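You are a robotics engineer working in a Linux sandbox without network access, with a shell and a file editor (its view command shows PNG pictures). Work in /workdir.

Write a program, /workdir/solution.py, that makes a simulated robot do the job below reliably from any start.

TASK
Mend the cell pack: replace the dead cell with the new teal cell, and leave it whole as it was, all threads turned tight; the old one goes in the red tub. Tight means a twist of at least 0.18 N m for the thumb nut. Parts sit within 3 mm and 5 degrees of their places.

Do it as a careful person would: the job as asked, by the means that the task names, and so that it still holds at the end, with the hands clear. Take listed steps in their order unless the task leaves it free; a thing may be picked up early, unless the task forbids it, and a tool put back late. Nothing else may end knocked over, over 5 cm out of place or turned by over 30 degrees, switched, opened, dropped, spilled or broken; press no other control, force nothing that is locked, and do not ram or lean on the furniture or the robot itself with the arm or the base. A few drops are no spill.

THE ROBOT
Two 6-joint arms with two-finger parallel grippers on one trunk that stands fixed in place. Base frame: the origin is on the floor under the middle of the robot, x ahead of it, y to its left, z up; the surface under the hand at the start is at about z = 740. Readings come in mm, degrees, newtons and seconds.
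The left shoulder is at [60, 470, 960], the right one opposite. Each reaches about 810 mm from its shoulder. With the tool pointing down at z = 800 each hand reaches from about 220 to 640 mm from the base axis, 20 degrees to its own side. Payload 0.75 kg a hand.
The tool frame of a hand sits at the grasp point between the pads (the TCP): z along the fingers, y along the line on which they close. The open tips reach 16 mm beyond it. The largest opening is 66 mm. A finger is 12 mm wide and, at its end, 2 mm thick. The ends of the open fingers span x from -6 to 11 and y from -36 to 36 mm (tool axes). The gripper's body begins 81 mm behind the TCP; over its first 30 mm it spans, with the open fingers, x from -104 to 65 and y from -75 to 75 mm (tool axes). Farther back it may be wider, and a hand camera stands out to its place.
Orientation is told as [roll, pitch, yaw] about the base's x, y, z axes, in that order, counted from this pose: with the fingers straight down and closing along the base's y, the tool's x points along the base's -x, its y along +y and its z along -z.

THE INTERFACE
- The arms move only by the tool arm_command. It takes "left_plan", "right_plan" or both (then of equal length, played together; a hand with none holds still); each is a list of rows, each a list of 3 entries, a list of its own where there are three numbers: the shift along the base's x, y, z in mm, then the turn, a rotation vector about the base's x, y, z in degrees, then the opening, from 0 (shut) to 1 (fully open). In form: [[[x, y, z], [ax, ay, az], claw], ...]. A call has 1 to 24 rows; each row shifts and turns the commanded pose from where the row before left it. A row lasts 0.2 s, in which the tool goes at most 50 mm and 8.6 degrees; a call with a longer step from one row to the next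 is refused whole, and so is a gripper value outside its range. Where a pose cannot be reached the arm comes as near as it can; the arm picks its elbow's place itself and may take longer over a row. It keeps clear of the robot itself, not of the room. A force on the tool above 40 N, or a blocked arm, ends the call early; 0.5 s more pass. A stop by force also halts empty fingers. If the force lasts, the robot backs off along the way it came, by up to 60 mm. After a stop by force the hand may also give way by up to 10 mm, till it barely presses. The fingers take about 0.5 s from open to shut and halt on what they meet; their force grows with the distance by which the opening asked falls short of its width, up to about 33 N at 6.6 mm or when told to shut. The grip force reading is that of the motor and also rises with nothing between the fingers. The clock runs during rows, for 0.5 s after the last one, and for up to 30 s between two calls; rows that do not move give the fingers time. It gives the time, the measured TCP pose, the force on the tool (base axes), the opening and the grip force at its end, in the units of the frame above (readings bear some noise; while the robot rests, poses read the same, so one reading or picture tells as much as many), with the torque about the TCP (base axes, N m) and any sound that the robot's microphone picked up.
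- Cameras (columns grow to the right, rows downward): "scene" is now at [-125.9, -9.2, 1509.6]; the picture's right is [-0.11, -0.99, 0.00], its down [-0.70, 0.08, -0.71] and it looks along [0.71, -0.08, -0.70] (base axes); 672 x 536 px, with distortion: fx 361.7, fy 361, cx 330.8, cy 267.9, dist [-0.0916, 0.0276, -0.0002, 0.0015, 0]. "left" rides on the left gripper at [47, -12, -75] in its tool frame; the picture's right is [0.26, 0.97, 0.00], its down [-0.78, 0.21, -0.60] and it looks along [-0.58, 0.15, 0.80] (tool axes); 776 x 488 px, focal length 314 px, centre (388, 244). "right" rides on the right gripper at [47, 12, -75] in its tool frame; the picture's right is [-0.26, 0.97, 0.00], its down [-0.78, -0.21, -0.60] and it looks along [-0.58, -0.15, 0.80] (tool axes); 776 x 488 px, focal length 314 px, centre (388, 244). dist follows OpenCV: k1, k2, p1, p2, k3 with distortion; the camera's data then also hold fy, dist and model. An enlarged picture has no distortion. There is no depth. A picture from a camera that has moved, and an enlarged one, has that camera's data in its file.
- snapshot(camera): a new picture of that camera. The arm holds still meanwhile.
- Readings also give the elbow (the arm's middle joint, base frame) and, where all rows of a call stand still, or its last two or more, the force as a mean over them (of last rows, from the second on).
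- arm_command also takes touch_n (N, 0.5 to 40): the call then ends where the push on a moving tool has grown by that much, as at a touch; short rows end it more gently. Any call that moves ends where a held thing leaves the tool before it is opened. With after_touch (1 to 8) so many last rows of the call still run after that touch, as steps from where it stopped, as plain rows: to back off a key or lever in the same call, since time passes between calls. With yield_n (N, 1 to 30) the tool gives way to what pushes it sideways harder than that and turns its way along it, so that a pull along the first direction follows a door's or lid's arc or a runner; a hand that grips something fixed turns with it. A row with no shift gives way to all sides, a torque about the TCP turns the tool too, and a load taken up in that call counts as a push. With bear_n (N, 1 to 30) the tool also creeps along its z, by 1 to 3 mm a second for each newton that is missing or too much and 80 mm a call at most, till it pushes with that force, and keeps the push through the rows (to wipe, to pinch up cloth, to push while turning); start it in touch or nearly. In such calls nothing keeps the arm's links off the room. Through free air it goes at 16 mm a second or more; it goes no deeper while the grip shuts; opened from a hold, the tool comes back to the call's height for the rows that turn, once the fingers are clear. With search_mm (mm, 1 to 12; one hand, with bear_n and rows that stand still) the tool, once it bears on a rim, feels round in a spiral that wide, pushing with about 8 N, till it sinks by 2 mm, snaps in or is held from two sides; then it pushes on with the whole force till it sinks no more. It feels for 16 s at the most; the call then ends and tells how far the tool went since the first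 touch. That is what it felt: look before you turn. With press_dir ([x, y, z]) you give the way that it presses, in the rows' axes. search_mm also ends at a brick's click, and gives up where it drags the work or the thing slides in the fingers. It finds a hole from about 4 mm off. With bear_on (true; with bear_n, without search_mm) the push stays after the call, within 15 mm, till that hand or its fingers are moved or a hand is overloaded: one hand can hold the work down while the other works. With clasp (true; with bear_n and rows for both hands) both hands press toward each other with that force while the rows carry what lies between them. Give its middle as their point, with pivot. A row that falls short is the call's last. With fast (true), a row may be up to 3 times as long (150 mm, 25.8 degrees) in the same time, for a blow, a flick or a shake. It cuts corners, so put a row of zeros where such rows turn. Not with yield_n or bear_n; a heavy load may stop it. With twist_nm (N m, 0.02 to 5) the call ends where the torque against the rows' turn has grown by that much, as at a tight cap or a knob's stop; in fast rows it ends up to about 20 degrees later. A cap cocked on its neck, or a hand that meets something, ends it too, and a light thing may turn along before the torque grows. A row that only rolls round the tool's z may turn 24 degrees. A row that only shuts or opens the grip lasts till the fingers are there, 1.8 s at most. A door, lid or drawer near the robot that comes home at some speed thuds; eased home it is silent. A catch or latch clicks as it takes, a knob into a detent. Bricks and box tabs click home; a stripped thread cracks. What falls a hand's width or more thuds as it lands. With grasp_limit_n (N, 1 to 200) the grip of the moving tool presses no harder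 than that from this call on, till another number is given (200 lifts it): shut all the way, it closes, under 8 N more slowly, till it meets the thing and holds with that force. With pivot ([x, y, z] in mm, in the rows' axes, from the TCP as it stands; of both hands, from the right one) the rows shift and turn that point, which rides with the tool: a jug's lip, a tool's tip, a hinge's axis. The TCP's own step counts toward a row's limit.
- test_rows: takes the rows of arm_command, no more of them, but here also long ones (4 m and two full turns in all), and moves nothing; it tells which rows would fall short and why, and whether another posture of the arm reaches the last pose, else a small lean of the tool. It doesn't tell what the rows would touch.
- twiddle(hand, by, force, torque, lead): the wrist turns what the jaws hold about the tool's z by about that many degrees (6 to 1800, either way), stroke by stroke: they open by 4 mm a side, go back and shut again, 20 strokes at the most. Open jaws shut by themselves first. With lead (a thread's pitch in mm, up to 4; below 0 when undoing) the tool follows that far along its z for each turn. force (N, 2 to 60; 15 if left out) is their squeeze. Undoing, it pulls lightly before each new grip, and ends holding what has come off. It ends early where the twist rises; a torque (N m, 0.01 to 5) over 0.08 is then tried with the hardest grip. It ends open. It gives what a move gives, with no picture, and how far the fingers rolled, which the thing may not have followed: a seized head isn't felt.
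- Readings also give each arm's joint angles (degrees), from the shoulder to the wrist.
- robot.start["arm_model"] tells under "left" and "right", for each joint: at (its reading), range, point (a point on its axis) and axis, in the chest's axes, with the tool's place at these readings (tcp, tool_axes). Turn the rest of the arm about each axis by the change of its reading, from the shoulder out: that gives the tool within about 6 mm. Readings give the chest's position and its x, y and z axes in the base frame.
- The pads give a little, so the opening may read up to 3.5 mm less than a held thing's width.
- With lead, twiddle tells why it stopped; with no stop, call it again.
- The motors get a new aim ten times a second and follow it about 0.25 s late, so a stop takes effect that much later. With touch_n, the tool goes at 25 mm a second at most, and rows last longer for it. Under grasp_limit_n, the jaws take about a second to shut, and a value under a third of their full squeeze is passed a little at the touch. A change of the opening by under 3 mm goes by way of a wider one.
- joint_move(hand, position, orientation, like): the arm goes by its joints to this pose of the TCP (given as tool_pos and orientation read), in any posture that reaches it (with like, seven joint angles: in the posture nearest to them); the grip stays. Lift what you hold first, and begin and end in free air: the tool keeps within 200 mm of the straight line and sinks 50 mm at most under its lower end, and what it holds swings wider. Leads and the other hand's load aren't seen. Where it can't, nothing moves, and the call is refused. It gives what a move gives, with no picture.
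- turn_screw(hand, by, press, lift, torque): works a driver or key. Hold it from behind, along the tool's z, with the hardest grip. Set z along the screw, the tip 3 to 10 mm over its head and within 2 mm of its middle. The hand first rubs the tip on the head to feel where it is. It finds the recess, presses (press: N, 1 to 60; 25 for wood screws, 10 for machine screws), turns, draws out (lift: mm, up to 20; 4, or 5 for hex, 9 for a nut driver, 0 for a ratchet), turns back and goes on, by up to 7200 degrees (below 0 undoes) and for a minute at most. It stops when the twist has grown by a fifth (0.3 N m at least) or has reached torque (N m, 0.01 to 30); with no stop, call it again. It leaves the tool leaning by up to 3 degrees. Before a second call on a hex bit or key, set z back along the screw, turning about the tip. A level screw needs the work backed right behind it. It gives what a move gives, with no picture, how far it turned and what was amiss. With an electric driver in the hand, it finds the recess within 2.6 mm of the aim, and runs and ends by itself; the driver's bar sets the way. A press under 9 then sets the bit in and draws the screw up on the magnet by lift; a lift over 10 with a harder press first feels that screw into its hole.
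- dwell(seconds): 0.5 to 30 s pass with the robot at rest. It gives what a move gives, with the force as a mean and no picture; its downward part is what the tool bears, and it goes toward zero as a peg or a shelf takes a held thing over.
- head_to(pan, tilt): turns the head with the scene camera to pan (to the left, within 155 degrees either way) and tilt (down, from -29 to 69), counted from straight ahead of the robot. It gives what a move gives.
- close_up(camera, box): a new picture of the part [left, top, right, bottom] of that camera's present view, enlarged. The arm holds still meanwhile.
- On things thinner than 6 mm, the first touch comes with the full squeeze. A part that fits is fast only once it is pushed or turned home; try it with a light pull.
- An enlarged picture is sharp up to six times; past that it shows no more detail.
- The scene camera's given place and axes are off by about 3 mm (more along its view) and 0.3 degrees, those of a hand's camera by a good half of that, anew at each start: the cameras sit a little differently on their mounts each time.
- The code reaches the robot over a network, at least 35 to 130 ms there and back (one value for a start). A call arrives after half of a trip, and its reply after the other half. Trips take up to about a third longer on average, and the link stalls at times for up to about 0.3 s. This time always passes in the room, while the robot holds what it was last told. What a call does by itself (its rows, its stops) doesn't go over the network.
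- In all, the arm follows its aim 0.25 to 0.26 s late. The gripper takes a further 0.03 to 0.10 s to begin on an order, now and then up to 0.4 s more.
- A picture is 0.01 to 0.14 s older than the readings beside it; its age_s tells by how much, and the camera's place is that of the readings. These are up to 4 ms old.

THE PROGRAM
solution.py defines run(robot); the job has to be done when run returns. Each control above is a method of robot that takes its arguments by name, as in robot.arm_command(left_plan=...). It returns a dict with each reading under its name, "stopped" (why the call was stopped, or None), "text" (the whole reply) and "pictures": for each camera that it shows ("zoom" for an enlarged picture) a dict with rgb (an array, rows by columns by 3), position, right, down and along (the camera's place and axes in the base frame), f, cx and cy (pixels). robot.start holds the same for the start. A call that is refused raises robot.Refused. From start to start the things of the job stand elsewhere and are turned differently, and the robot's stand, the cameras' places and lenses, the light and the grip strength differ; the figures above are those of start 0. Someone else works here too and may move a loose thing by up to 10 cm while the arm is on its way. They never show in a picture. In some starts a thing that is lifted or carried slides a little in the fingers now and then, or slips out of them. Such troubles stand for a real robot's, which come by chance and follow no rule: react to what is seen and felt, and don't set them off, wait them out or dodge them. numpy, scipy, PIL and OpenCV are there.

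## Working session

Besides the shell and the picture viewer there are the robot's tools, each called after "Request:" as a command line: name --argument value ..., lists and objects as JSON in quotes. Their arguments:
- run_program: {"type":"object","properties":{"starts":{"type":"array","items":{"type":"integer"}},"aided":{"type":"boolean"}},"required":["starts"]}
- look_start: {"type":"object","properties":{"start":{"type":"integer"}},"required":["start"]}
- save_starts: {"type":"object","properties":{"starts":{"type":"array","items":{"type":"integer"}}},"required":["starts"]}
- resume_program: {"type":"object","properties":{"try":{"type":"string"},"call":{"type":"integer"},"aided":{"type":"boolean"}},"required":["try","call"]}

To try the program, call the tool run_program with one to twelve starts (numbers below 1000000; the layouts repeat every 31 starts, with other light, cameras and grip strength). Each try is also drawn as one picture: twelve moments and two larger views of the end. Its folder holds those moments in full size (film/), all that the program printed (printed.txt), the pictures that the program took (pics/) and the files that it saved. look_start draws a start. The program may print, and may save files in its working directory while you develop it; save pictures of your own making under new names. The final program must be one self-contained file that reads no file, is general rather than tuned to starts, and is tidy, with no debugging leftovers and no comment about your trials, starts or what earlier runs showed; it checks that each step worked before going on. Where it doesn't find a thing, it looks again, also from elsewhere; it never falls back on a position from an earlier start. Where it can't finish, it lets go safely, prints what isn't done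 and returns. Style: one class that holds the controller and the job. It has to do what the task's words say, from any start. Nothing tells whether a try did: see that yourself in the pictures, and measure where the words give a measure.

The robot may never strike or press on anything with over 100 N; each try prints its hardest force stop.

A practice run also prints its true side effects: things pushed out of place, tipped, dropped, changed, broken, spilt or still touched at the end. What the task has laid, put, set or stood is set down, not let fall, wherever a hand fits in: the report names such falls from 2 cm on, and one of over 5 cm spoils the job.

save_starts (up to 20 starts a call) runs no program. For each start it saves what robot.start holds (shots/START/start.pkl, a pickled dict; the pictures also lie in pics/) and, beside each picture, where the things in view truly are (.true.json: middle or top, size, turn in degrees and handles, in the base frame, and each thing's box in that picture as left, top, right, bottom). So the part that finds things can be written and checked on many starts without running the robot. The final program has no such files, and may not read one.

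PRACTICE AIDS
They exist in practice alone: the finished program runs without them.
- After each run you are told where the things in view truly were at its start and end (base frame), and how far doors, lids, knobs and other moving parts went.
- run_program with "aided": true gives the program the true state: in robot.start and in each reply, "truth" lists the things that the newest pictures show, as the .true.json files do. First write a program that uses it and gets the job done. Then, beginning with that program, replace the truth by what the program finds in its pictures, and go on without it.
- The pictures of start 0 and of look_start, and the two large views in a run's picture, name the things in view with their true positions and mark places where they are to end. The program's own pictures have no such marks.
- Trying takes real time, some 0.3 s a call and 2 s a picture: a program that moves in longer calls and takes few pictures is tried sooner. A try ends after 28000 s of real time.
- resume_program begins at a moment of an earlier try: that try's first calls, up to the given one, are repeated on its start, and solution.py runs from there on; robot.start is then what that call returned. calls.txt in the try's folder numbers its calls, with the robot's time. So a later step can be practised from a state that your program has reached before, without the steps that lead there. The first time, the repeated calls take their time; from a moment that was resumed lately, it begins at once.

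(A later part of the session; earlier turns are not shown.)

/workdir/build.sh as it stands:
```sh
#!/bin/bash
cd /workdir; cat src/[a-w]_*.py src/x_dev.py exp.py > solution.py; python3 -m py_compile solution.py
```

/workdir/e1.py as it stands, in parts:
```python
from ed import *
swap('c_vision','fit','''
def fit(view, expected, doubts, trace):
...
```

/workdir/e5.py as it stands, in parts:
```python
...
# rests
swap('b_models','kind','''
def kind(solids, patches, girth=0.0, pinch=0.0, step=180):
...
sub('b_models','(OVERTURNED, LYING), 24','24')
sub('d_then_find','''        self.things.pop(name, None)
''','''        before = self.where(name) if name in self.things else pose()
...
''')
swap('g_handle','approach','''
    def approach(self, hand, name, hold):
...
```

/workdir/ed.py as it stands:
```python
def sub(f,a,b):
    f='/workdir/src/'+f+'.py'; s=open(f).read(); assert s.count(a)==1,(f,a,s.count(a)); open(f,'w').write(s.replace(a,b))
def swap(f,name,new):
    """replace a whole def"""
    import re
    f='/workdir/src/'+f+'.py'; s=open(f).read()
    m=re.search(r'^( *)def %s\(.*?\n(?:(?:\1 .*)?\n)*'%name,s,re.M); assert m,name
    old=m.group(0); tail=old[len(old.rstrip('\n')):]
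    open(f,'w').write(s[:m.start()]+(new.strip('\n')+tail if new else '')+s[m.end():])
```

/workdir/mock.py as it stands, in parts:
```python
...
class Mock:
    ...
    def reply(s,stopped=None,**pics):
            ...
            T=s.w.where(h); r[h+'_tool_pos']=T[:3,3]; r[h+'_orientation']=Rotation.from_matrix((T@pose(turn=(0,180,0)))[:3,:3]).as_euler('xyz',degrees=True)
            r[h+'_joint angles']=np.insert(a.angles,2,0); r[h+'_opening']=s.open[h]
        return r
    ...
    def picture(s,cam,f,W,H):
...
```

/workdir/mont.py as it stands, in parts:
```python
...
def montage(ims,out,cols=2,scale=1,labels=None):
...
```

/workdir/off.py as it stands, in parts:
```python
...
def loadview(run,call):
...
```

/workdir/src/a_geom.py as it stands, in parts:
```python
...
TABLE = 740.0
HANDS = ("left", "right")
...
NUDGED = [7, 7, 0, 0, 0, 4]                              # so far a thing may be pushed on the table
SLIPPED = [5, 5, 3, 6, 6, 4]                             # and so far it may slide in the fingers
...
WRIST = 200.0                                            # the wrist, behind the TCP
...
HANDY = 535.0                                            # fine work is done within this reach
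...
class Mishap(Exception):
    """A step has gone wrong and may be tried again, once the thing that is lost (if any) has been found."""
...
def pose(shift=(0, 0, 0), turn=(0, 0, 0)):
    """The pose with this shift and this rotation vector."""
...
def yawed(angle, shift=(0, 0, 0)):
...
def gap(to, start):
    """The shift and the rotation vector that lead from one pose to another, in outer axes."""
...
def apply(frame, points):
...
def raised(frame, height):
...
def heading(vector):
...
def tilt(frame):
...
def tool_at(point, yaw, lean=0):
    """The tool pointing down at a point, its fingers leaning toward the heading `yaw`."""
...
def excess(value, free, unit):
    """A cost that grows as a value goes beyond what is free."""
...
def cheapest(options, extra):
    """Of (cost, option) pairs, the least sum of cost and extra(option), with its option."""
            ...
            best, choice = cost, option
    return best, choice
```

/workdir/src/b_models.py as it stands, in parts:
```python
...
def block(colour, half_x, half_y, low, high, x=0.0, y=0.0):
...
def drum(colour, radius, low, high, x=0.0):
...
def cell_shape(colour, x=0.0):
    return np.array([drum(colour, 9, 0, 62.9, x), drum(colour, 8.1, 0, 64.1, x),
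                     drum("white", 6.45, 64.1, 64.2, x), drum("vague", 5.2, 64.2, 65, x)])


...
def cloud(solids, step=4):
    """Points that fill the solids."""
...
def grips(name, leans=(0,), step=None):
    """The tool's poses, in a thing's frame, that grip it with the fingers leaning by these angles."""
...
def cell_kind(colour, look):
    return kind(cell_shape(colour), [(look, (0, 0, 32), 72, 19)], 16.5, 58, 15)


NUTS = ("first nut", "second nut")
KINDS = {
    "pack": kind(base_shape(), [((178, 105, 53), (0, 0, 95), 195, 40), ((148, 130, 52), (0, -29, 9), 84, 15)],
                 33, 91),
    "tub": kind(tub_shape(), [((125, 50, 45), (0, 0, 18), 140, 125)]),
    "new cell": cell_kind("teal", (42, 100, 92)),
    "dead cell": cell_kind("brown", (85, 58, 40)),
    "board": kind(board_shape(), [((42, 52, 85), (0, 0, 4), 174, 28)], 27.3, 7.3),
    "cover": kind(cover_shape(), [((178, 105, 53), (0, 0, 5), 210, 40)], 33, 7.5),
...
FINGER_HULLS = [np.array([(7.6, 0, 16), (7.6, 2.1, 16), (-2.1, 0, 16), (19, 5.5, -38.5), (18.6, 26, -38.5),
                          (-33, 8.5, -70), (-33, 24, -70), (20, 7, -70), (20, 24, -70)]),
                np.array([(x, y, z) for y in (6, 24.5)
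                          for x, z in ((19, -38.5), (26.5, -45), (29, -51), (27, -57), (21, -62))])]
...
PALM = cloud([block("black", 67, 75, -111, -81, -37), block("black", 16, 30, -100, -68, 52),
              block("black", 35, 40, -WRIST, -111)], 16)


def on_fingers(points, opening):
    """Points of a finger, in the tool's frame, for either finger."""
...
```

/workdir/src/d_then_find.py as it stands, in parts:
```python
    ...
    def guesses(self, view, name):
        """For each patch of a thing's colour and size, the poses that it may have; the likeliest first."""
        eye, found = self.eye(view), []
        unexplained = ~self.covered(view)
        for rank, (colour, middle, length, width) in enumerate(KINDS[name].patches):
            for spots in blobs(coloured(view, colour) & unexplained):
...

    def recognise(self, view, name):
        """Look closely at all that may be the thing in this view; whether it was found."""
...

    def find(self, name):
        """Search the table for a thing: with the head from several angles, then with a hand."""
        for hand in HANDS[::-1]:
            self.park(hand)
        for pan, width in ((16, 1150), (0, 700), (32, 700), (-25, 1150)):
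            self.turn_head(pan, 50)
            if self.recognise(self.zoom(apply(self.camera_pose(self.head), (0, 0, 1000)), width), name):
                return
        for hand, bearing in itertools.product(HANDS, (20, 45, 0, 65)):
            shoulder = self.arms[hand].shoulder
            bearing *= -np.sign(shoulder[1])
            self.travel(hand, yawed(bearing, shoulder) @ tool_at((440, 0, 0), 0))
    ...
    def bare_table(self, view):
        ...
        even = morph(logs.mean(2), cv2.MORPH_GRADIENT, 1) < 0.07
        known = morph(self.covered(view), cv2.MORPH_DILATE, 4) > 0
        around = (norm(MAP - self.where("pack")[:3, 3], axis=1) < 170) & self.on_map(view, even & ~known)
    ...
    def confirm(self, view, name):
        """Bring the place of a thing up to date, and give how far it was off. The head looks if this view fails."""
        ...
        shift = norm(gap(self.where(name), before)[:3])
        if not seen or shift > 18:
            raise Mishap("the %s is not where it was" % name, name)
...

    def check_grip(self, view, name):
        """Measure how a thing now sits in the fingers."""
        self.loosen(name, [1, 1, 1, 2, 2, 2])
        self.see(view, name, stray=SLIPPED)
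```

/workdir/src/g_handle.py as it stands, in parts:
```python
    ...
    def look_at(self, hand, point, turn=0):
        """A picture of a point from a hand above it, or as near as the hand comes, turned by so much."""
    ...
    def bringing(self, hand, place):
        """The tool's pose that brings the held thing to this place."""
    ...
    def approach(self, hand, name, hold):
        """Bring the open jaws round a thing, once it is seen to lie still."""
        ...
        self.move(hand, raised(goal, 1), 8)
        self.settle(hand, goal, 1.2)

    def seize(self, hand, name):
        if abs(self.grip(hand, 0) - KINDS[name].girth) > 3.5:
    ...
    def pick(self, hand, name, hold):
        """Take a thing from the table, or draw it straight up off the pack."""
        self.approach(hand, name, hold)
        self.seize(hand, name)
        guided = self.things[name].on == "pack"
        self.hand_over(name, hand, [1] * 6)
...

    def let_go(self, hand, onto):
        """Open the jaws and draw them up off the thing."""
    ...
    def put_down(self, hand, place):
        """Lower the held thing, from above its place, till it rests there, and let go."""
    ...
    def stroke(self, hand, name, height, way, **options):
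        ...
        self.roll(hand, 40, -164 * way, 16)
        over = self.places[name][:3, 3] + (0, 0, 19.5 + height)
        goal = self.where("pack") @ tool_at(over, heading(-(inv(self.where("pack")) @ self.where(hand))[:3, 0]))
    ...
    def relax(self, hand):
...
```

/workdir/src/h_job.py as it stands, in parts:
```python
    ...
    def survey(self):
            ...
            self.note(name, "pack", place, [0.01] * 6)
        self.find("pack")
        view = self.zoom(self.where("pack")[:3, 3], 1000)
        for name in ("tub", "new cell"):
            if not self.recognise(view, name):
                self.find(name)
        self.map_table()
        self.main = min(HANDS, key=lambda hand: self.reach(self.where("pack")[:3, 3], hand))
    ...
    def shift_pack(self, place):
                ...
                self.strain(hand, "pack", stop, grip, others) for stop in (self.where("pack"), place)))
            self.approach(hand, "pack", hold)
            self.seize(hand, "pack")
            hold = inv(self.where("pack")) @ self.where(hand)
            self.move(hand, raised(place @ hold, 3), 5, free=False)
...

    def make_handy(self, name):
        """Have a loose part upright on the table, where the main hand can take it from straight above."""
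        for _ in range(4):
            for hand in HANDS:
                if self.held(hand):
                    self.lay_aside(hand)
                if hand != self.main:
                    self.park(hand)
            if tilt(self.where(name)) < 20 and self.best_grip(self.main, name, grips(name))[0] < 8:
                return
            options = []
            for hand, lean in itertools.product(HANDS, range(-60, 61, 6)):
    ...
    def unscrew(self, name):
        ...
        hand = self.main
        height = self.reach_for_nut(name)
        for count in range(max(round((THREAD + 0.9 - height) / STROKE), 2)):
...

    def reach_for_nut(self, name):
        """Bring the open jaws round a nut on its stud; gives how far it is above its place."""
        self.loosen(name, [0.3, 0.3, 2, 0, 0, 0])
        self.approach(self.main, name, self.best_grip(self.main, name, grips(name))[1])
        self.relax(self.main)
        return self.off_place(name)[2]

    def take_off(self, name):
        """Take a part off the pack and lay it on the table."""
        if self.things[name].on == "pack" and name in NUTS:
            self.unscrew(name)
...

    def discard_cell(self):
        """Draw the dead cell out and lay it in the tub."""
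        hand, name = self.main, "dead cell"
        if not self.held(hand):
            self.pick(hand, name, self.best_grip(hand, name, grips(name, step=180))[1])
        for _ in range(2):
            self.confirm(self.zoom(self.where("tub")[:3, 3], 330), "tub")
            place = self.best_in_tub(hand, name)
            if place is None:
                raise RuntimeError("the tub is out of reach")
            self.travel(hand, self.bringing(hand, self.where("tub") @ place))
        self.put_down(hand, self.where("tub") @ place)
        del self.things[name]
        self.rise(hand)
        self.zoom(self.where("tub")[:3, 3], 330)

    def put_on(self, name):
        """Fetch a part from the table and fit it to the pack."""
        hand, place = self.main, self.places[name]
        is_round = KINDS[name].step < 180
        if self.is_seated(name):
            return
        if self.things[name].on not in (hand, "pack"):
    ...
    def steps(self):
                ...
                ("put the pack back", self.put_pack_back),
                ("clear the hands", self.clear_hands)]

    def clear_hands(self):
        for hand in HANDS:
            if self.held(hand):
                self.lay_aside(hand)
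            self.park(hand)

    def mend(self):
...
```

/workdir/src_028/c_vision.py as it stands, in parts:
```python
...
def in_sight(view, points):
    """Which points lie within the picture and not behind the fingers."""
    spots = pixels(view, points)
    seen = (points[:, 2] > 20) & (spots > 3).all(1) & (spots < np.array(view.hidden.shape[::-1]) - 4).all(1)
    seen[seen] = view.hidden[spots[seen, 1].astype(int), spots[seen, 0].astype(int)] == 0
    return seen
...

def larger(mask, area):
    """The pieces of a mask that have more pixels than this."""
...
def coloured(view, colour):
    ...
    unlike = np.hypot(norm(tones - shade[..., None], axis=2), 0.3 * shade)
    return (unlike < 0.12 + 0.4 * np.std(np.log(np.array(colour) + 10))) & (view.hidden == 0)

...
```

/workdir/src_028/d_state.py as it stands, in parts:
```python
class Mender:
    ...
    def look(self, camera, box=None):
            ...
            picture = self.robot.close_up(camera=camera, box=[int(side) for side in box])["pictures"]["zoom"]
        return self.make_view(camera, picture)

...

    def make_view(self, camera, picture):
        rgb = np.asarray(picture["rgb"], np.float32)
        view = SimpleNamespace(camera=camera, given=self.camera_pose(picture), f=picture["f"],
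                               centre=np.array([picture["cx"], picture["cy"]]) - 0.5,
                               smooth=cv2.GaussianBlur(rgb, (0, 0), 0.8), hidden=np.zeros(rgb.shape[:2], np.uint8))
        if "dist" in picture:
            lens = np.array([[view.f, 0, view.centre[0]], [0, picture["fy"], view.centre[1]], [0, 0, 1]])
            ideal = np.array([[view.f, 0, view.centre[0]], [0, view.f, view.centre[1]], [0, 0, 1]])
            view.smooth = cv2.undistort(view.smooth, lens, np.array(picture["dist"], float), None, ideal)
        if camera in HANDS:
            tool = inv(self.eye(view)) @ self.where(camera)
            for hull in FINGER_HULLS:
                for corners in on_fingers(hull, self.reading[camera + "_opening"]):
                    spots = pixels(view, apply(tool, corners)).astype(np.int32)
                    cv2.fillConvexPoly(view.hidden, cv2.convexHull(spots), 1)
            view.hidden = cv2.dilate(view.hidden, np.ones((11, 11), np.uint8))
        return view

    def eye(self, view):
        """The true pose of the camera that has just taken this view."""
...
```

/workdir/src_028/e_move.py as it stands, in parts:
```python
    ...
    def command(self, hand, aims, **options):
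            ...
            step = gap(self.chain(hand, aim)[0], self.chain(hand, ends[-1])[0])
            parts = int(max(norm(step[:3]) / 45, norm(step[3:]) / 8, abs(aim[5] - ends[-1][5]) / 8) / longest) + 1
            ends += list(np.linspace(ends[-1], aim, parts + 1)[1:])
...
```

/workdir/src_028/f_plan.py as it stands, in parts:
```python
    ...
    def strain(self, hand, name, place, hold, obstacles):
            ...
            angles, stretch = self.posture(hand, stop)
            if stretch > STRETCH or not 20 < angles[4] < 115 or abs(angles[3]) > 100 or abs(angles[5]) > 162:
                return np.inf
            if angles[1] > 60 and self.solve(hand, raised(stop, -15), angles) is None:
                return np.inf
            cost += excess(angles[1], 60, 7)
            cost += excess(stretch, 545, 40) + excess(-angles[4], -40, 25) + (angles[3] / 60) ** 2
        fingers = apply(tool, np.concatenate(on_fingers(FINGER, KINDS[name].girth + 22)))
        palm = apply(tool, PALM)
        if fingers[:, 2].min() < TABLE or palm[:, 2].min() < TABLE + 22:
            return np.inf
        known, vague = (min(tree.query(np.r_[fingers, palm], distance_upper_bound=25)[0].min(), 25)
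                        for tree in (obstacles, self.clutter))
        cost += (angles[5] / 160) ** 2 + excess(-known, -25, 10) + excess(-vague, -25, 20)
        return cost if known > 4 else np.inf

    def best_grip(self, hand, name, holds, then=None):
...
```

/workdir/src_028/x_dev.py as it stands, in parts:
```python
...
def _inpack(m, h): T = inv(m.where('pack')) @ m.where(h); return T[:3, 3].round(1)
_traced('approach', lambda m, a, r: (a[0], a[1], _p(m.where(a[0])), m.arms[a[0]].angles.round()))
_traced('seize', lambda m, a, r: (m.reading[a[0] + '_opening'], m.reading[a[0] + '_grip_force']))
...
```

View /tmp/a.png

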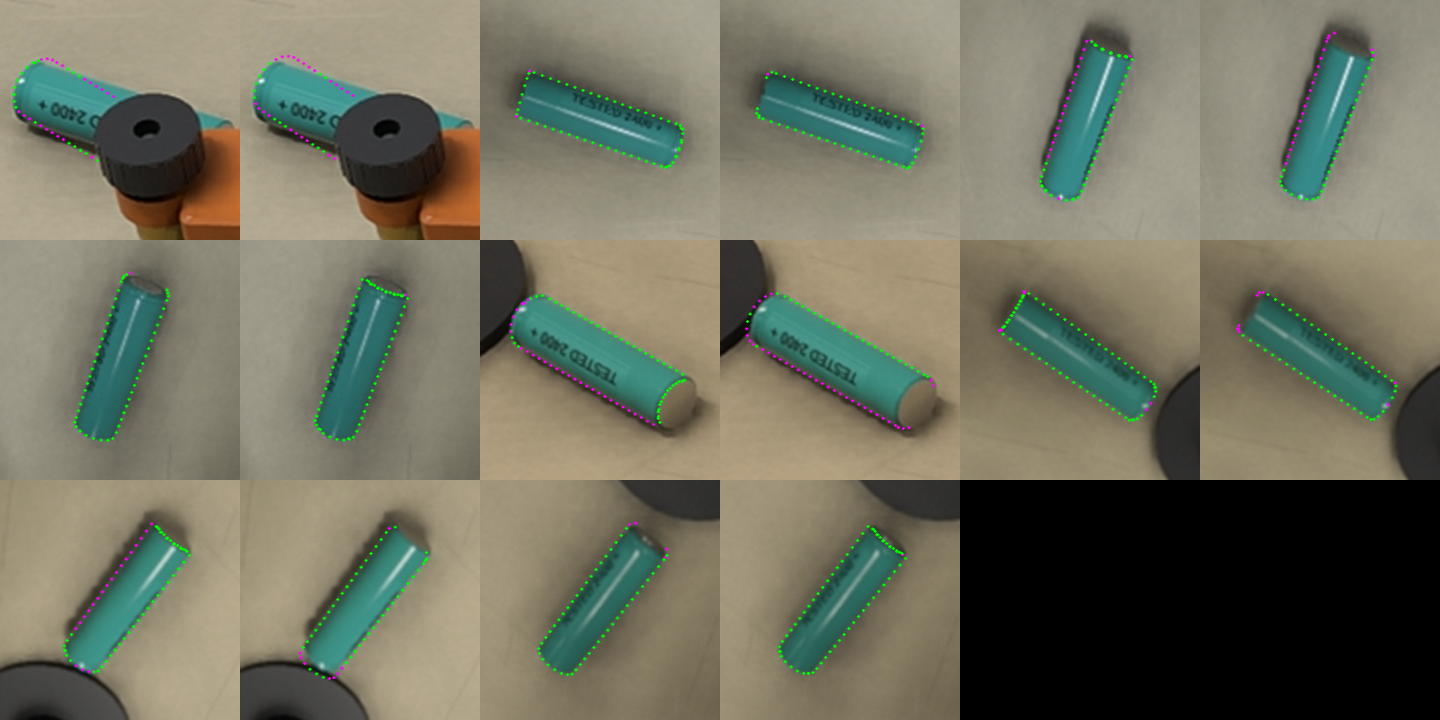

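```bash
cd /workdir && cat > t29.py <<'E'
from off import *
import re,os
ims=[];P=[]
for r in (27,29):
  for d in sorted(glob.glob('runs/%03d_start*'%r),key=lambda d:int(d.split('start')[1])):
    s=int(d.split('start')[1]); L=open(d+'/log.txt').read()
    for c in re.findall(r'fit (\d+) \w+ new cell[^\n]*\n  settle[^\n]*\n  approach',L):
        m,v=loadview((r,s),int(c)); m.loosen('new cell',[1,1,0,0,0,.5]); m.see(v,'new cell')
        ring=apply(inv(m.eye(v))@m.where('new cell'),[apply(yawed(a),(7.5,0,64)) for a in range(0,360,10)]); R,G,_=np.log(sample(v.smooth,pixels(v,ring))+10).T
        e=apply(inv(m.where('new cell'))@m.eye(v),(0,0,0))-(0,0,64)
        P.append((round(np.percentile(G-R,30),2),round(np.degrees(np.arcsin(e[2]/norm(e)))),int(in_sight(v,ring).sum())))
    k=re.search(r'MARK 9 .* (\d+) t',L)
    if not k: continue
    out=[]
    for c in (int(re.findall(r'fit (\d+) scene tub',L)[-2]),int(k[1])):
        m,v=loadview((r,s),c); mask=np.zeros(v.hidden.shape,np.uint8)
        p=pixels(v,apply(inv(m.eye(v))@m.where('tub'),[(-56,-46,34),(56,-46,34),(56,46,34),(-56,46,34)])).astype(np.int32); cv2.fillConvexPoly(mask,p,1)
        b=coloured(v,(85,58,40))&(mask>0); out.append(sum(map(len,blobs(b))))
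    print(s,out,end='; '); im=v.rgb.copy(); im[morph(b,cv2.MORPH_GRADIENT,1)>0]=(0,255,0); c=p.mean(0).astype(int); ims.append(np.pad(im,((200,200),(200,200),(0,0)))[c[1]+50:c[1]+350,c[0]+30:c[0]+370])
print('\n',' '.join('%.2f/%d/%d'%p for p in sorted(P)))
montage(ims,'/tmp/a.png',7,.6)
E
python3 t29.py
```

```text
0 [0, 3521]; 3 [0, 4447]; 4 [0, 3079]; 7 [0, 5007]; 8 [0, 4983]; 9 [0, 4688]; 10 [0, 4203]; 11 [0, 3004]; 12 [0, 3169]; 13 [0, 1257]; 14 [0, 3926]; 2 [0, 5060]; 15 [0, 2631]; 17 [0, 4736]; 19 [0, 3221]; 20 [0, 4557]; 21 [0, 3936]; 23 [0, 3573]; 24 [0, 3258]; 
 0.10/37/36 0.21/26/36 0.24/36/36 0.26/30/36 0.28/32/36 0.31/39/36 0.35/31/36 0.37/37/36 0.38/36/36 0.39/32/36 0.42/47/36 0.44/52/36 0.47/49/36 0.48/36/36 0.49/54/36 0.51/48/36 0.52/68/36 0.56/43/36 0.57/67/36 0.58/53/36 0.58/54/36 0.59/67/36 0.60/66/36 0.63/67/36 0.64/67/36 0.64/67/36 0.64/67/36 0.64/68/36 0.67/68/36 0.68/67/36 0.72/67/36 0.72/67/36 0.73/68/36 0.73/69/36 0.74/67/36 0.75/69/36 0.76/68/36 0.78/68/36
```

View /tmp/a.png

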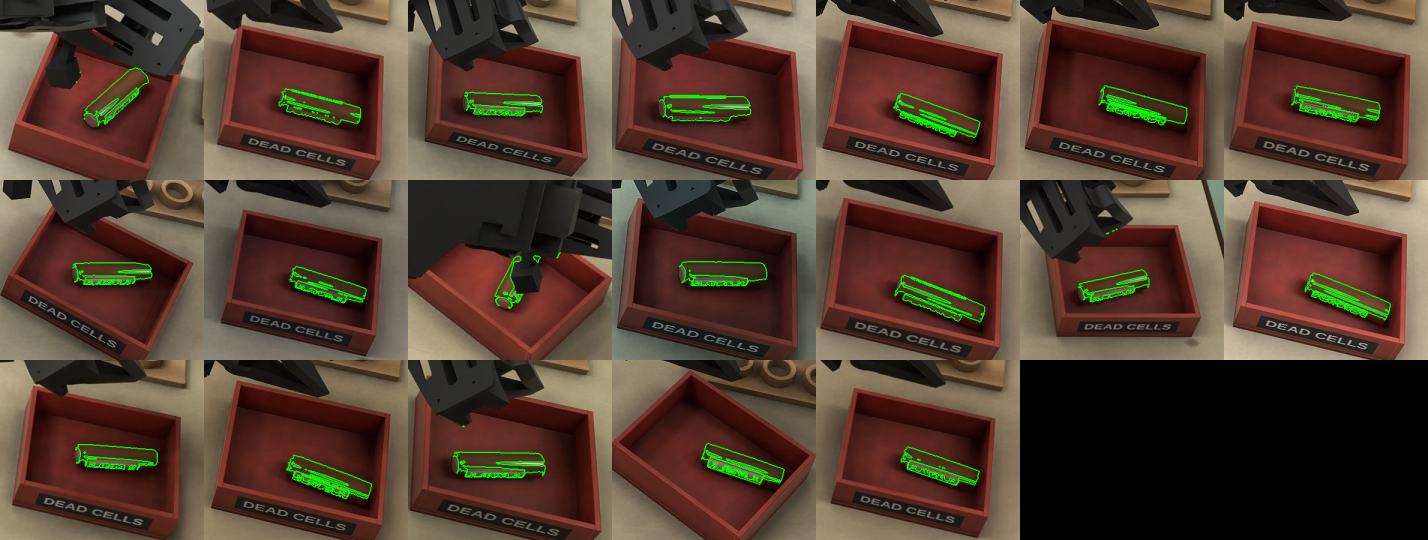

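```bash
cd /workdir && cat > e6.py <<'E'
from ed import *
# ---- models
swap('b_models','kind','''
def kind(solids, patches, girth=0.0, pinch=0.0, step=180, tilts=(0,)):
    """A kind of thing: the patches that give it away (colour, middle, length, width), its width in the jaws,
    which close at a height and at every step round it, and the tilts at which it comes to rest."""
    points = cloud(solids)
    rests = [pose(turn=(0, angle, 0)) for angle in tilts]
    return SimpleNamespace(solids=solids, points=points, patches=patches, girth=girth, pinch=pinch, step=step,
                           rests=[raised(rest, -apply(rest, points)[:, 2].min()) for rest in rests])
''')
sub('b_models','16.5, 58, 15)','16.5, 58, 15, (0, 90))')
sub('b_models','27.3, 7.3)','27.3, 4.5)')
sub('b_models','''NUTS = ("first nut", "second nut")
''','''NUTS = ("first nut", "second nut")
ROUND = NUTS + ("new cell", "dead cell")
''')
sub('b_models','''                     drum("white", 6.45, 64.1, 64.2, x), drum("vague", 5.2, 64.2, 65, x)])''',
 '''                     drum("white", 6.45, 64.1, 64.2, x), drum("vague", 5.2, 64.2, 65, x)])''')
sub('b_models','''np.array([drum(colour, 9, 0, 62.9, x), drum(colour, 8.1, 0, 64.1, x),''','''np.array([drum(colour, 9, 0, 62.9, x), drum(colour, 8.1, 1, 64.1, x), drum("table", 8.3, -0.05, 0, x),''')
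sub('b_models','''def on_fingers(points, opening):''','''def on_fingers(points, opening):''')
sub('c_vision','''def larger(mask, area):''','''def silhouette(view, shapes, margin):
    """Where the hulls of these sets of points, given in the camera's frame, cover its picture."""
    mask = np.zeros(view.smooth.shape[:2], np.uint8)
    for points in shapes:
        if points[:, 2].min() > 1:
            cv2.fillConvexPoly(mask, cv2.convexHull(pixels(view, points).round().astype(np.int32)), 1)
    return morph(mask, cv2.MORPH_DILATE, margin) > 0


def larger(mask, area):''')
sub('c_vision','seen[seen] = view.hidden[spots[seen, 1].astype(int), spots[seen, 0].astype(int)] == 0','seen[seen] = ~view.hidden[spots[seen, 1].astype(int), spots[seen, 0].astype(int)]')
sub('c_vision','& (view.hidden == 0)','& ~view.hidden')
sub('c_vision','and not behind the fingers','and not behind the robot itself')
sub('c_vision','''    return best



# ---''','''    return best


# ---''')
swap('d_state','make_view','''
    def make_view(self, camera, picture):
        view = SimpleNamespace(camera=camera, given=self.camera_pose(picture), f=picture["f"],
                               centre=np.array([picture["cx"], picture["cy"]]) - 0.5,
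                               smooth=cv2.GaussianBlur(np.asarray(picture["rgb"], np.float32), (0, 0), 0.8))
        if "dist" in picture:
            lens = np.array([[view.f, 0, view.centre[0]], [0, picture["fy"], view.centre[1]], [0, 0, 1]])
            ideal = np.array([[view.f, 0, view.centre[0]], [0, view.f, view.centre[1]], [0, 0, 1]])
            view.smooth = cv2.undistort(view.smooth, lens, np.array(picture["dist"], float), None, ideal)
        shapes = []
        for hand in HANDS:
            tool, opening = self.where(hand), self.reading[hand + "_opening"]
            shapes += [apply(tool, finger) for hull in FINGER_HULLS for finger in on_fingers(hull, opening)]
            if hand != camera:
                forearm = np.r_[apply(tool, (0, 0, -WRIST)) + JOINT, self.reading[hand + "_elbow"] + JOINT]
                shapes += [apply(tool, PALM), forearm]
        view.hidden = silhouette(view, [apply(inv(self.eye(view)), shape) for shape in shapes], 6)
        return view
''')
sub('b_models','''block("black", 35, 40, -WRIST, -111)], 16)
''','''block("black", 35, 40, -WRIST, -111)], 16)
JOINT = cloud([drum("black", 40, -35, 35)], 20)
''')
# ---- finding
swap('d_then_find','covered','''
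    def covered(self, view, names, margin):
        """Where these things cover the picture."""
        frames = {name: inv(self.eye(view)) @ self.where(name) for name in names}
        return silhouette(view, [apply(frame, cloud([solid], 4 if solid[0] else 300))
                                 for name, frame in frames.items() for solid in self.things[name].solids], margin)
''')
sub('d_then_find','''        unexplained = ~self.covered(view)
''','''        lookalikes = {"pack", "good cells", *NUTS} - {name} if name in ROUND else ()
        unexplained = ~self.covered(view, lookalikes, 2)
''')
sub('d_then_find','known = morph(self.covered(view), cv2.MORPH_DILATE, 4) > 0','known = self.covered(view, self.things, 6)')
swap('d_then_find','recognise','''
    def recognise(self, view, name, poses, before):
        """Whether a thing shows near one of these poses, from two sides once a hand is calibrated.

        Of poses that fit alike, it is taken to have the one that is upright and turned as it was before.
        """
        spread = [7, 7, 0.01, 0.01, 0.01, 5] if name in ("pack", "tub") else [7, 7, 4, 1, 1, 5]
        liking = [1 + 0.4 * place[2, 2] + 0.1 * place[:, 0] @ before[:, 0] for place in poses]
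        merits, shares = np.zeros((2, len(poses)))
        if view.camera == "scene":
            view = self.zoom(poses[0][:3, 3] + (0, 0, 30), 330)
        for side in range(2 if self.main else 1):
            view = self.look_at(self.main, poses[0][:3, 3], 60) if side else view
            for i, place in enumerate(poses):
                self.note(name, None, place, spread)
                result = self.learn(view, name, self.tracer(view, name), np.inf)
                merits[i], shares[i] = merits[i] + result.merit * result.share, result.share
            if shares.max() < 0.55:
                return False
        self.note(name, None, poses[np.argmax(merits * liking)], spread)
        return self.see(view, name, 0.55)

    def search(self, name, point):
        """Pictures to seek a thing in: of the point where a small one was, from the head, from the hands."""
        if self.main and name in ROUND:
            yield self.look_at(self.main, point)
        for pan, width in ((10, 1150), (0, 700), (32, 700), (-25, 1150)):
            self.make_way()
            self.turn_head(pan, 50)
            yield self.zoom(apply(self.camera_pose(self.head), (0, 0, 1000)), width)
        for hand, bearing in itertools.product(HANDS, (20, 45, 0, 65)):
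            shoulder = self.arms[hand].shoulder
            yield self.look_at(hand, apply(yawed(-bearing * np.sign(shoulder[1]), shoulder), (520, 0, 0)))

    def is_on_pack(self, name):
        """Whether a part is seen at, or a little above, its place on the pack."""
        self.note(name, None, pose(), [1] * 6)
        view = self.look_at(self.main, apply(self.where("pack"), self.places[name][:3, 3]))
        self.see(view, "pack", stray=NUDGED)
        self.note(name, "pack", self.places[name], [0.5, 0.5, 2, 0.5, 0.5, 0.5])
        return self.see(view, name, 0.7, [1, 1, 8, 1, 3, 1])

    def is_in_tub(self, name):
        self.make_way()
        view = self.zoom(self.where("tub")[:3, 3], 330)
        self.confirm(view, "tub")
        inside = coloured(view, KINDS[name].patches[0][0]) & self.covered(view, ["tub"], 0)
        return sum(len(spots) for spots in blobs(morph(inside, cv2.MORPH_OPEN, 2))) > 300
''')
swap('d_then_find','find','''
    def find(self, name):
        """Find a thing where it belongs, or else search the table for it."""
        before = self.where(name) if name in self.things else pose()
        if name == "dead cell" and self.is_in_tub(name):
            del self.things[name]
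        elif not (name in self.places and self.is_on_pack(name)
                  or any(self.recognise(view, name, poses, before) for view in self.search(name, before[:3, 3])
                         for poses in self.guesses(view, name)[:4])):
            raise RuntimeError("the %s is nowhere to be seen" % name)
''')
sub('d_then_find','''        return self.see(view, name, 0.7, [1, 1, 8, 1, 3, 1])
''','''        return self.see(view, name, 0.7, [1, 1, 8, 1, 3, 1])
''')
swap('d_then_find','check_grip','''
    def check_grip(self, view, name):
        """Measure how a thing now sits in the fingers."""
        self.loosen(name, [1, 1, 1, 2, 2, 2])
        self.see(view, name, stray=SLIPPED)

    def check_poles(self, view, name):
        """Make sure of the end taken for a lying cell's top: only the plus end has a teal shoulder."""
        cell = inv(self.eye(view)) @ self.where(name)
        shoulder = [apply(cell @ yawed(heading(inv(cell)[:3, 3]) + side * angle), (7.5, 0, 64))
                    for side in (-1, 1) for angle in range(95, 126, 5)]
        red, green, _ = np.log(sample(view.smooth, pixels(view, np.array(shoulder))) + 10).T
        if np.mean(green - red) < 0.25:
            self.note(name, None, self.where(name) @ END_FOR_END, [1] * 6)
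            raise Mishap("the %s lies the other way round" % name)
''')
sub('b_models','''NUTS = (''','''END_FOR_END = pose((0, 0, 64), (180, 0, 0))
NUTS = (''')
sub('h_job','''        self.find("pack")
        view = self.zoom(self.where("pack")[:3, 3], 1000)
        for name in ("tub", "new cell"):
            if not self.recognise(view, name):
                self.find(name)
''','''        for name in ("pack", "tub", "new cell"):
            self.find(name)
''')
# ---- moving
sub('e_move','abs(aim[5] - ends[-1][5]) / 8)','max(abs(aim - ends[-1])) / 8)')
swap('e_move','park','''
    def make_way(self, busy=None):
        """Park the hands, but for the busy one, beside their shoulders."""
        for hand, arm in self.arms.items():
            goal = tool_at(arm.shoulder + (200, 90 * np.sign(arm.shoulder[1]), 110), 0)
            if hand != busy and norm(gap(goal, self.where(hand))) > 30:
                self.travel(hand, goal)
''')
# ---- planning
sub('f_plan','not 20 < angles[4] < 115','not 11 < angles[4] < 115')
sub('f_plan','self.solve(hand, raised(stop, -15), angles)','self.solve(hand, raised(stop, -6), angles)')
sub('f_plan','''            cost += excess(angles[1], 60, 7)
''','''            cost += excess(angles[1], 60, 7) + excess(-angles[4], -22, 8)
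''')
sub('f_plan','fingers[:, 2].min() < TABLE or','fingers[:, 2].min() < TABLE - 2.5 or')
sub('f_plan','''        known, vague = (min(tree.query(np.r_[fingers, palm], distance_upper_bound=25)[0].min(), 25)
                        for tree in (obstacles, self.clutter))
        cost += (angles[5] / 160) ** 2 + excess(-known, -25, 10) + excess(-vague, -25, 20)
        return cost if known > 4 else np.inf
''','''        points = np.r_[fingers, palm]
        known, vague = (tree.query(points, distance_upper_bound=25)[0] for tree in (obstacles, self.clutter))
        cost += (angles[5] / 160) ** 2 + excess(-known.min(), -25, 10) + excess(-vague.min(), -25, 20)
        return cost if known[points[:, 2] > TABLE + 20].min() > 4 else np.inf
''')
# ---- handling
sub('g_handle','''        shoulder = self.arms[hand].shoulder
        yaw = heading''','''        self.make_way(hand)
        shoulder = self.arms[hand].shoulder
        yaw = heading''')
swap('g_handle','approach','''
    def hover(self, hand, name, hold):
        """Bring the open jaws above a thing, and see that it lies still."""
        if hold is None:
            raise Mishap("the %s cannot be gripped where it is" % name, name)
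        self.make_way(hand)
        self.grip(hand, KINDS[name].girth + (19 if "cell" in name and self.things[name].on else 22))
        self.travel(hand, self.where(name) @ hold)
        if self.where(hand)[2, 3] > (self.where(name) @ hold)[2, 3] + 55:
            self.confirm(self.look(hand), self.things[name].on or name)
            self.move(hand, raised(self.where(name) @ hold, 35), 20)
        if all(self.confirm(self.look(hand), name) > 2.5 for _ in range(4)):
            raise Mishap("the %s does not lie still" % name, name)

    def descend(self, hand, goal):
        way = gap(goal, self.where(hand))
        if norm(way[:2]) > 6:
            self.move(hand, raised(goal, -way[2]), 8)
        if way[2] < -6:
            self.move(hand, raised(goal, 1), 8)
        self.settle(hand, goal, 1.2)
''')
swap('g_handle','seize','''
    def seize(self, hand, name, hold):
        """Close the jaws on a thing, with the tool at this pose in its frame."""
        self.hover(hand, name, hold)
        self.descend(hand, self.where(name) @ hold)
        if abs(self.grip(hand, 0) - KINDS[name].girth) > 3.5:
            raise Mishap("the jaws have missed the %s" % name, name)
        view = self.look(hand)
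        self.confirm(view, name)
        if name == "new cell" and tilt(self.where(name)) > 45:
            self.check_poles(view, name)
''')
sub('g_handle','''        self.approach(hand, name, hold)
        self.seize(hand, name)
''','''        self.seize(hand, name, hold)
''')
sub('h_job','''            self.approach(hand, "pack", hold)
            self.seize(hand, "pack")
''','''            self.seize(hand, "pack", hold)
''')
sub('g_handle','''    def let_go(self''','''    def fetch(self, name, leans, onward):
        """Pick a loose thing up in the easiest way; onward(hand, hold) gives the cost of what is to follow."""
        def plan(hands):
            options = []
            for hand, lean in itertools.product(hands, leans):
                cost, hold = self.best_grip(hand, name, grips(name, [lean]))
                if hold is not None:
                    options.append((cost + abs(lean) / 40 + 2 * (hand != self.main), (hand, hold)))
            return cheapest(options, lambda option: onward(*option))[1] or (self.main, None)

        self.confirm(self.look_at(self.main, self.where(name)[:3, 3]), name)
        hand, hold = plan(HANDS)
        if hand != self.main:
            self.calibrate(hand)
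            hand, hold = plan([hand])
        self.pick(hand, name, hold)
        return hand

    def let_go(self''')
sub('g_handle','19.5 + height','21 + height')
sub('g_handle','''            self.settle(hand, goal, 1.2)
            self.relax(hand)
        else:''','''            self.descend(hand, goal)
            self.relax(hand)
        else:''')
sub('d_then_find','''        if not seen or shift > 18:''','''        if not seen or shift > 18 and self.things[name].on is None:''')
swap('h_job','make_handy','''
    def make_handy(self, name):
        """Have a loose part upright on the table, where the main hand can take it from straight above."""
        for _ in range(4):
            if self.things[name].on in HANDS:
                self.lay_aside(self.things[name].on)
            if tilt(self.where(name)) < 20 and self.best_grip(self.main, name, grips(name))[0] < 10:
                return
            self.fetch(name, range(0, 64, 3), lambda hand, hold: self.best_spot(hand, name, hold)[0])
        raise Mishap("the %s is still hard to get at" % name)
''')
swap('h_job','reach_for_nut','''
    def reach_for_nut(self, name):
        """Bring the open jaws above a nut on its stud; gives how far it is above its place."""
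        if self.reach(self.where(name)[:3, 3]) > HANDY + 35:
            self.shift_pack(self.best_for_pack())
        self.loosen(name, [0.3, 0.3, 2, 0, 0, 0])
        self.hover(self.main, name, self.best_grip(self.main, name, grips(name))[1])
        self.relax(self.main)
        return self.off_place(name)[2]
''')
swap('h_job','discard_cell','''
    def discard_cell(self):
        """Draw the dead cell out and lay it in the tub."""
        name = "dead cell"
        if name not in self.things:
            return
        if self.things[name].on == "pack":
            self.pick(self.main, name, self.best_grip(self.main, name, grips(name, step=180))[1])
        elif self.things[name].on is None:
            self.fetch(name, (0, 30, 60, 90, -90), lambda *_: 0)
        hand = self.things[name].on
        for _ in range(2):
            self.confirm(self.zoom(self.where("tub")[:3, 3], 330), "tub")
            place = self.best_in_tub(hand, name)
            if place is None:
                raise RuntimeError("the tub is out of reach")
            self.travel(hand, self.bringing(hand, self.where("tub") @ place))
        self.put_down(hand, self.where("tub") @ place)
        self.find(name)
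        if name in self.things:
            raise Mishap("the dead cell has missed the tub")
''')
swap('h_job','clear_hands','''
    def clear_hands(self):
        for hand in filter(self.held, HANDS):
            self.lay_aside(hand)
        self.make_way()
''')
sub('x_dev',"_traced('approach', lambda m, a, r: (a[0], a[1], _p(m.where(a[0])), m.arms[a[0]].angles.round()))","_traced('descend', lambda m, a, r: (a[0], _p(m.where(a[0])), m.arms[a[0]].angles.round()))\n_traced('find', lambda m, a, r: (a[0], a[0] in m.things and (m.things[a[0]].on, _p(m.where(a[0])))))")
E
python3 e6.py && ./build.sh && grep -n "park\|approach" src/[a-w]*.py
```

```text
(no output)
```

```bash
cd /workdir && cat > e7.py <<'E'
from ed import *
sub('g_handle','''        view = self.look(hand)
        self.confirm(view, name)
        if name == "new cell" and tilt(self.where(name)) > 45:
            self.check_poles(view, name)
''','''        if self.things[name].on is None:
            view = self.look(hand)
            if not self.check_grip(view, name):
                raise Mishap("the %s has moved before the jaws shut" % name, name)
            if name == "new cell" and tilt(self.where(name)) > 45:
                self.check_poles(view, name)
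''')
sub('d_then_find','''        """Measure how a thing now sits in the fingers."""
        self.loosen(name, [1, 1, 1, 2, 2, 2])
        self.see(view, name, stray=SLIPPED)''','''        """Measure how a thing now sits in the fingers; whether it was seen there."""
        self.loosen(name, [1, 1, 1, 2, 2, 2])
        return self.see(view, name, 0.45, SLIPPED)''')
sub('d_then_find','''        self.note(name, None, pose(), [1] * 6)
        view = self.look_at''','''        if norm(self.off_place(name)[:2]) > 40:
            return False
        self.note(name, None, pose(), [1] * 6)
        view = self.look_at''')
s=open('mock.py').read()
s=s.replace("r[h+'_opening']=s.open[h]","r[h+'_opening']=s.open[h]; r[h+'_elbow']=apply(yawed(-a.angles[0]*a.sense,a.shoulder)@pose(turn=(0,a.angles[1]+11,0)),(0,0,308)).tolist()")
open('mock.py','w').write(s)
E
python3 e7.py; ./build.sh; (OMP_NUM_THREADS=1 timeout 550 python3 mock.py 18 & OMP_NUM_THREADS=1 timeout 550 python3 mock.py 22; wait); grep -h "trying\|Error\|MOCK\|^cpu" /tmp/mock18/log.txt /tmp/mock22/log.txt; grep -A25 "MARK 3" /tmp/mock18/log.txt | cut -c1-130
```

```text
{'new cell': ('pack', np.float64(0.0)), 'board': ('pack', np.float64(0.0)), 'cover': ('pack', np.float64(0.0)), 'first nut': ('pack', np.float64(0.0)), 'second nut': ('pack', np.float64(0.0)), 'dead cell': (None, np.float64(340.7))} [37.75 16.39  9.  ] {'first nut': 0, 'second nut': 0, 'new cell': 6.5, 'board': 6.5, 'cover': 6.5}
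{'new cell': ('pack', np.float64(0.0)), 'board': ('pack', np.float64(0.0)), 'cover': ('pack', np.float64(0.0)), 'first nut': ('pack', np.float64(0.0)), 'second nut': ('pack', np.float64(0.0)), 'dead cell': (None, np.float64(203.2))} [ 36.52 -22.74   9.  ] {'first nut': 0, 'second nut': 0, 'new cell': 6.5, 'board': 6.5, 'cover': 6.5}
cpu 172.027204288
cpu 136.33635186
MARK 3 bring the new cell within reach 34 t 29.799999999999926
  fit 36 left new cell 24 1.00  [ 0.5  0.2 -0.2 -0.   0.   0. ]
  best_spot 36 right new cell 2.3 [365. 160. 740.] yaw 0 lean 0 1.7s
  best_spot 36 right new cell 2.8 [350. 145. 740.] yaw -15 lean 0 1.8s
  fit 39 right right 0 0.03  [-0.  -0.6  0.1  0.  -0.  -0. ]
  fit 39 right tub 295 0.90  [ 2.4  1.6  0.  -0.2 -0.1  0.1]
  fit 39 right pack None
  fit 41 right right 0 0.03  [-0.   0.7 -0.1 -0.  -0.  -0. ]
  fit 41 right tub 298 0.92  [ 0.1 -0.   0.3  0.1  0.1 -0. ]
  fit 41 right pack 174 0.86  [ 0.2  0.2  0.1  0.  -0.  -0. ]
  fit 43 right right 0 0.00  [ 0.  0.  0. -0.  0. -0.]
  fit 43 right tub 311 0.94  [-0.2 -0.8 -0.5 -0.   0.   0. ]
  fit 43 right pack 283 0.87  [ 0.1  0.1  0.2  0.  -0.  -0. ]
  best_spot 43 right new cell 2.8 [350. 145. 740.] yaw -15 lean 0 1.6s
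  fit 46 right new cell None
  fit 47 scene new cell 62 1.00  [ 0. -0. -0.  0.  0.  0.]
  fit 49 right new cell 60 1.00  [ 1.5  0.7 -0.5  0.   0.1 -0. ]
  settle 50 0 [ 0.  -0.1 -1. ] [ 0.  -0.1 -1.   0.   0.  -0. ]
  descend 50 right [688. -78. 799.] yaw 39 lean 54 [ 30.  67.  43.  25.  18. -30.] 0.0s
  fit 52 right new cell 83 1.00  [ 0.2  0.2 -0.1 -0.   0.   0. ]
  seize 52 16.5 0.1 3.9s
  fit 54 right new cell 83 1.00  [ 0.  0. -0.  0. -0.  0.]
  best_spot 54 right new cell 2.8 [350. 145. 740.] yaw -15 lean 0 1.8s
  fit 57 right new cell 66 1.00  [-0.  -0.   0.   0.1 -0.1 -0. ]
  settle 58 0 [ 0.5 -0.3  0. ] [ 0.5 -0.3  0.   0.   0.  -0.1]
  fit 63 right new cell 62 1.00  [-0.  -0.   0.1  0.  -0.   0. ]
```

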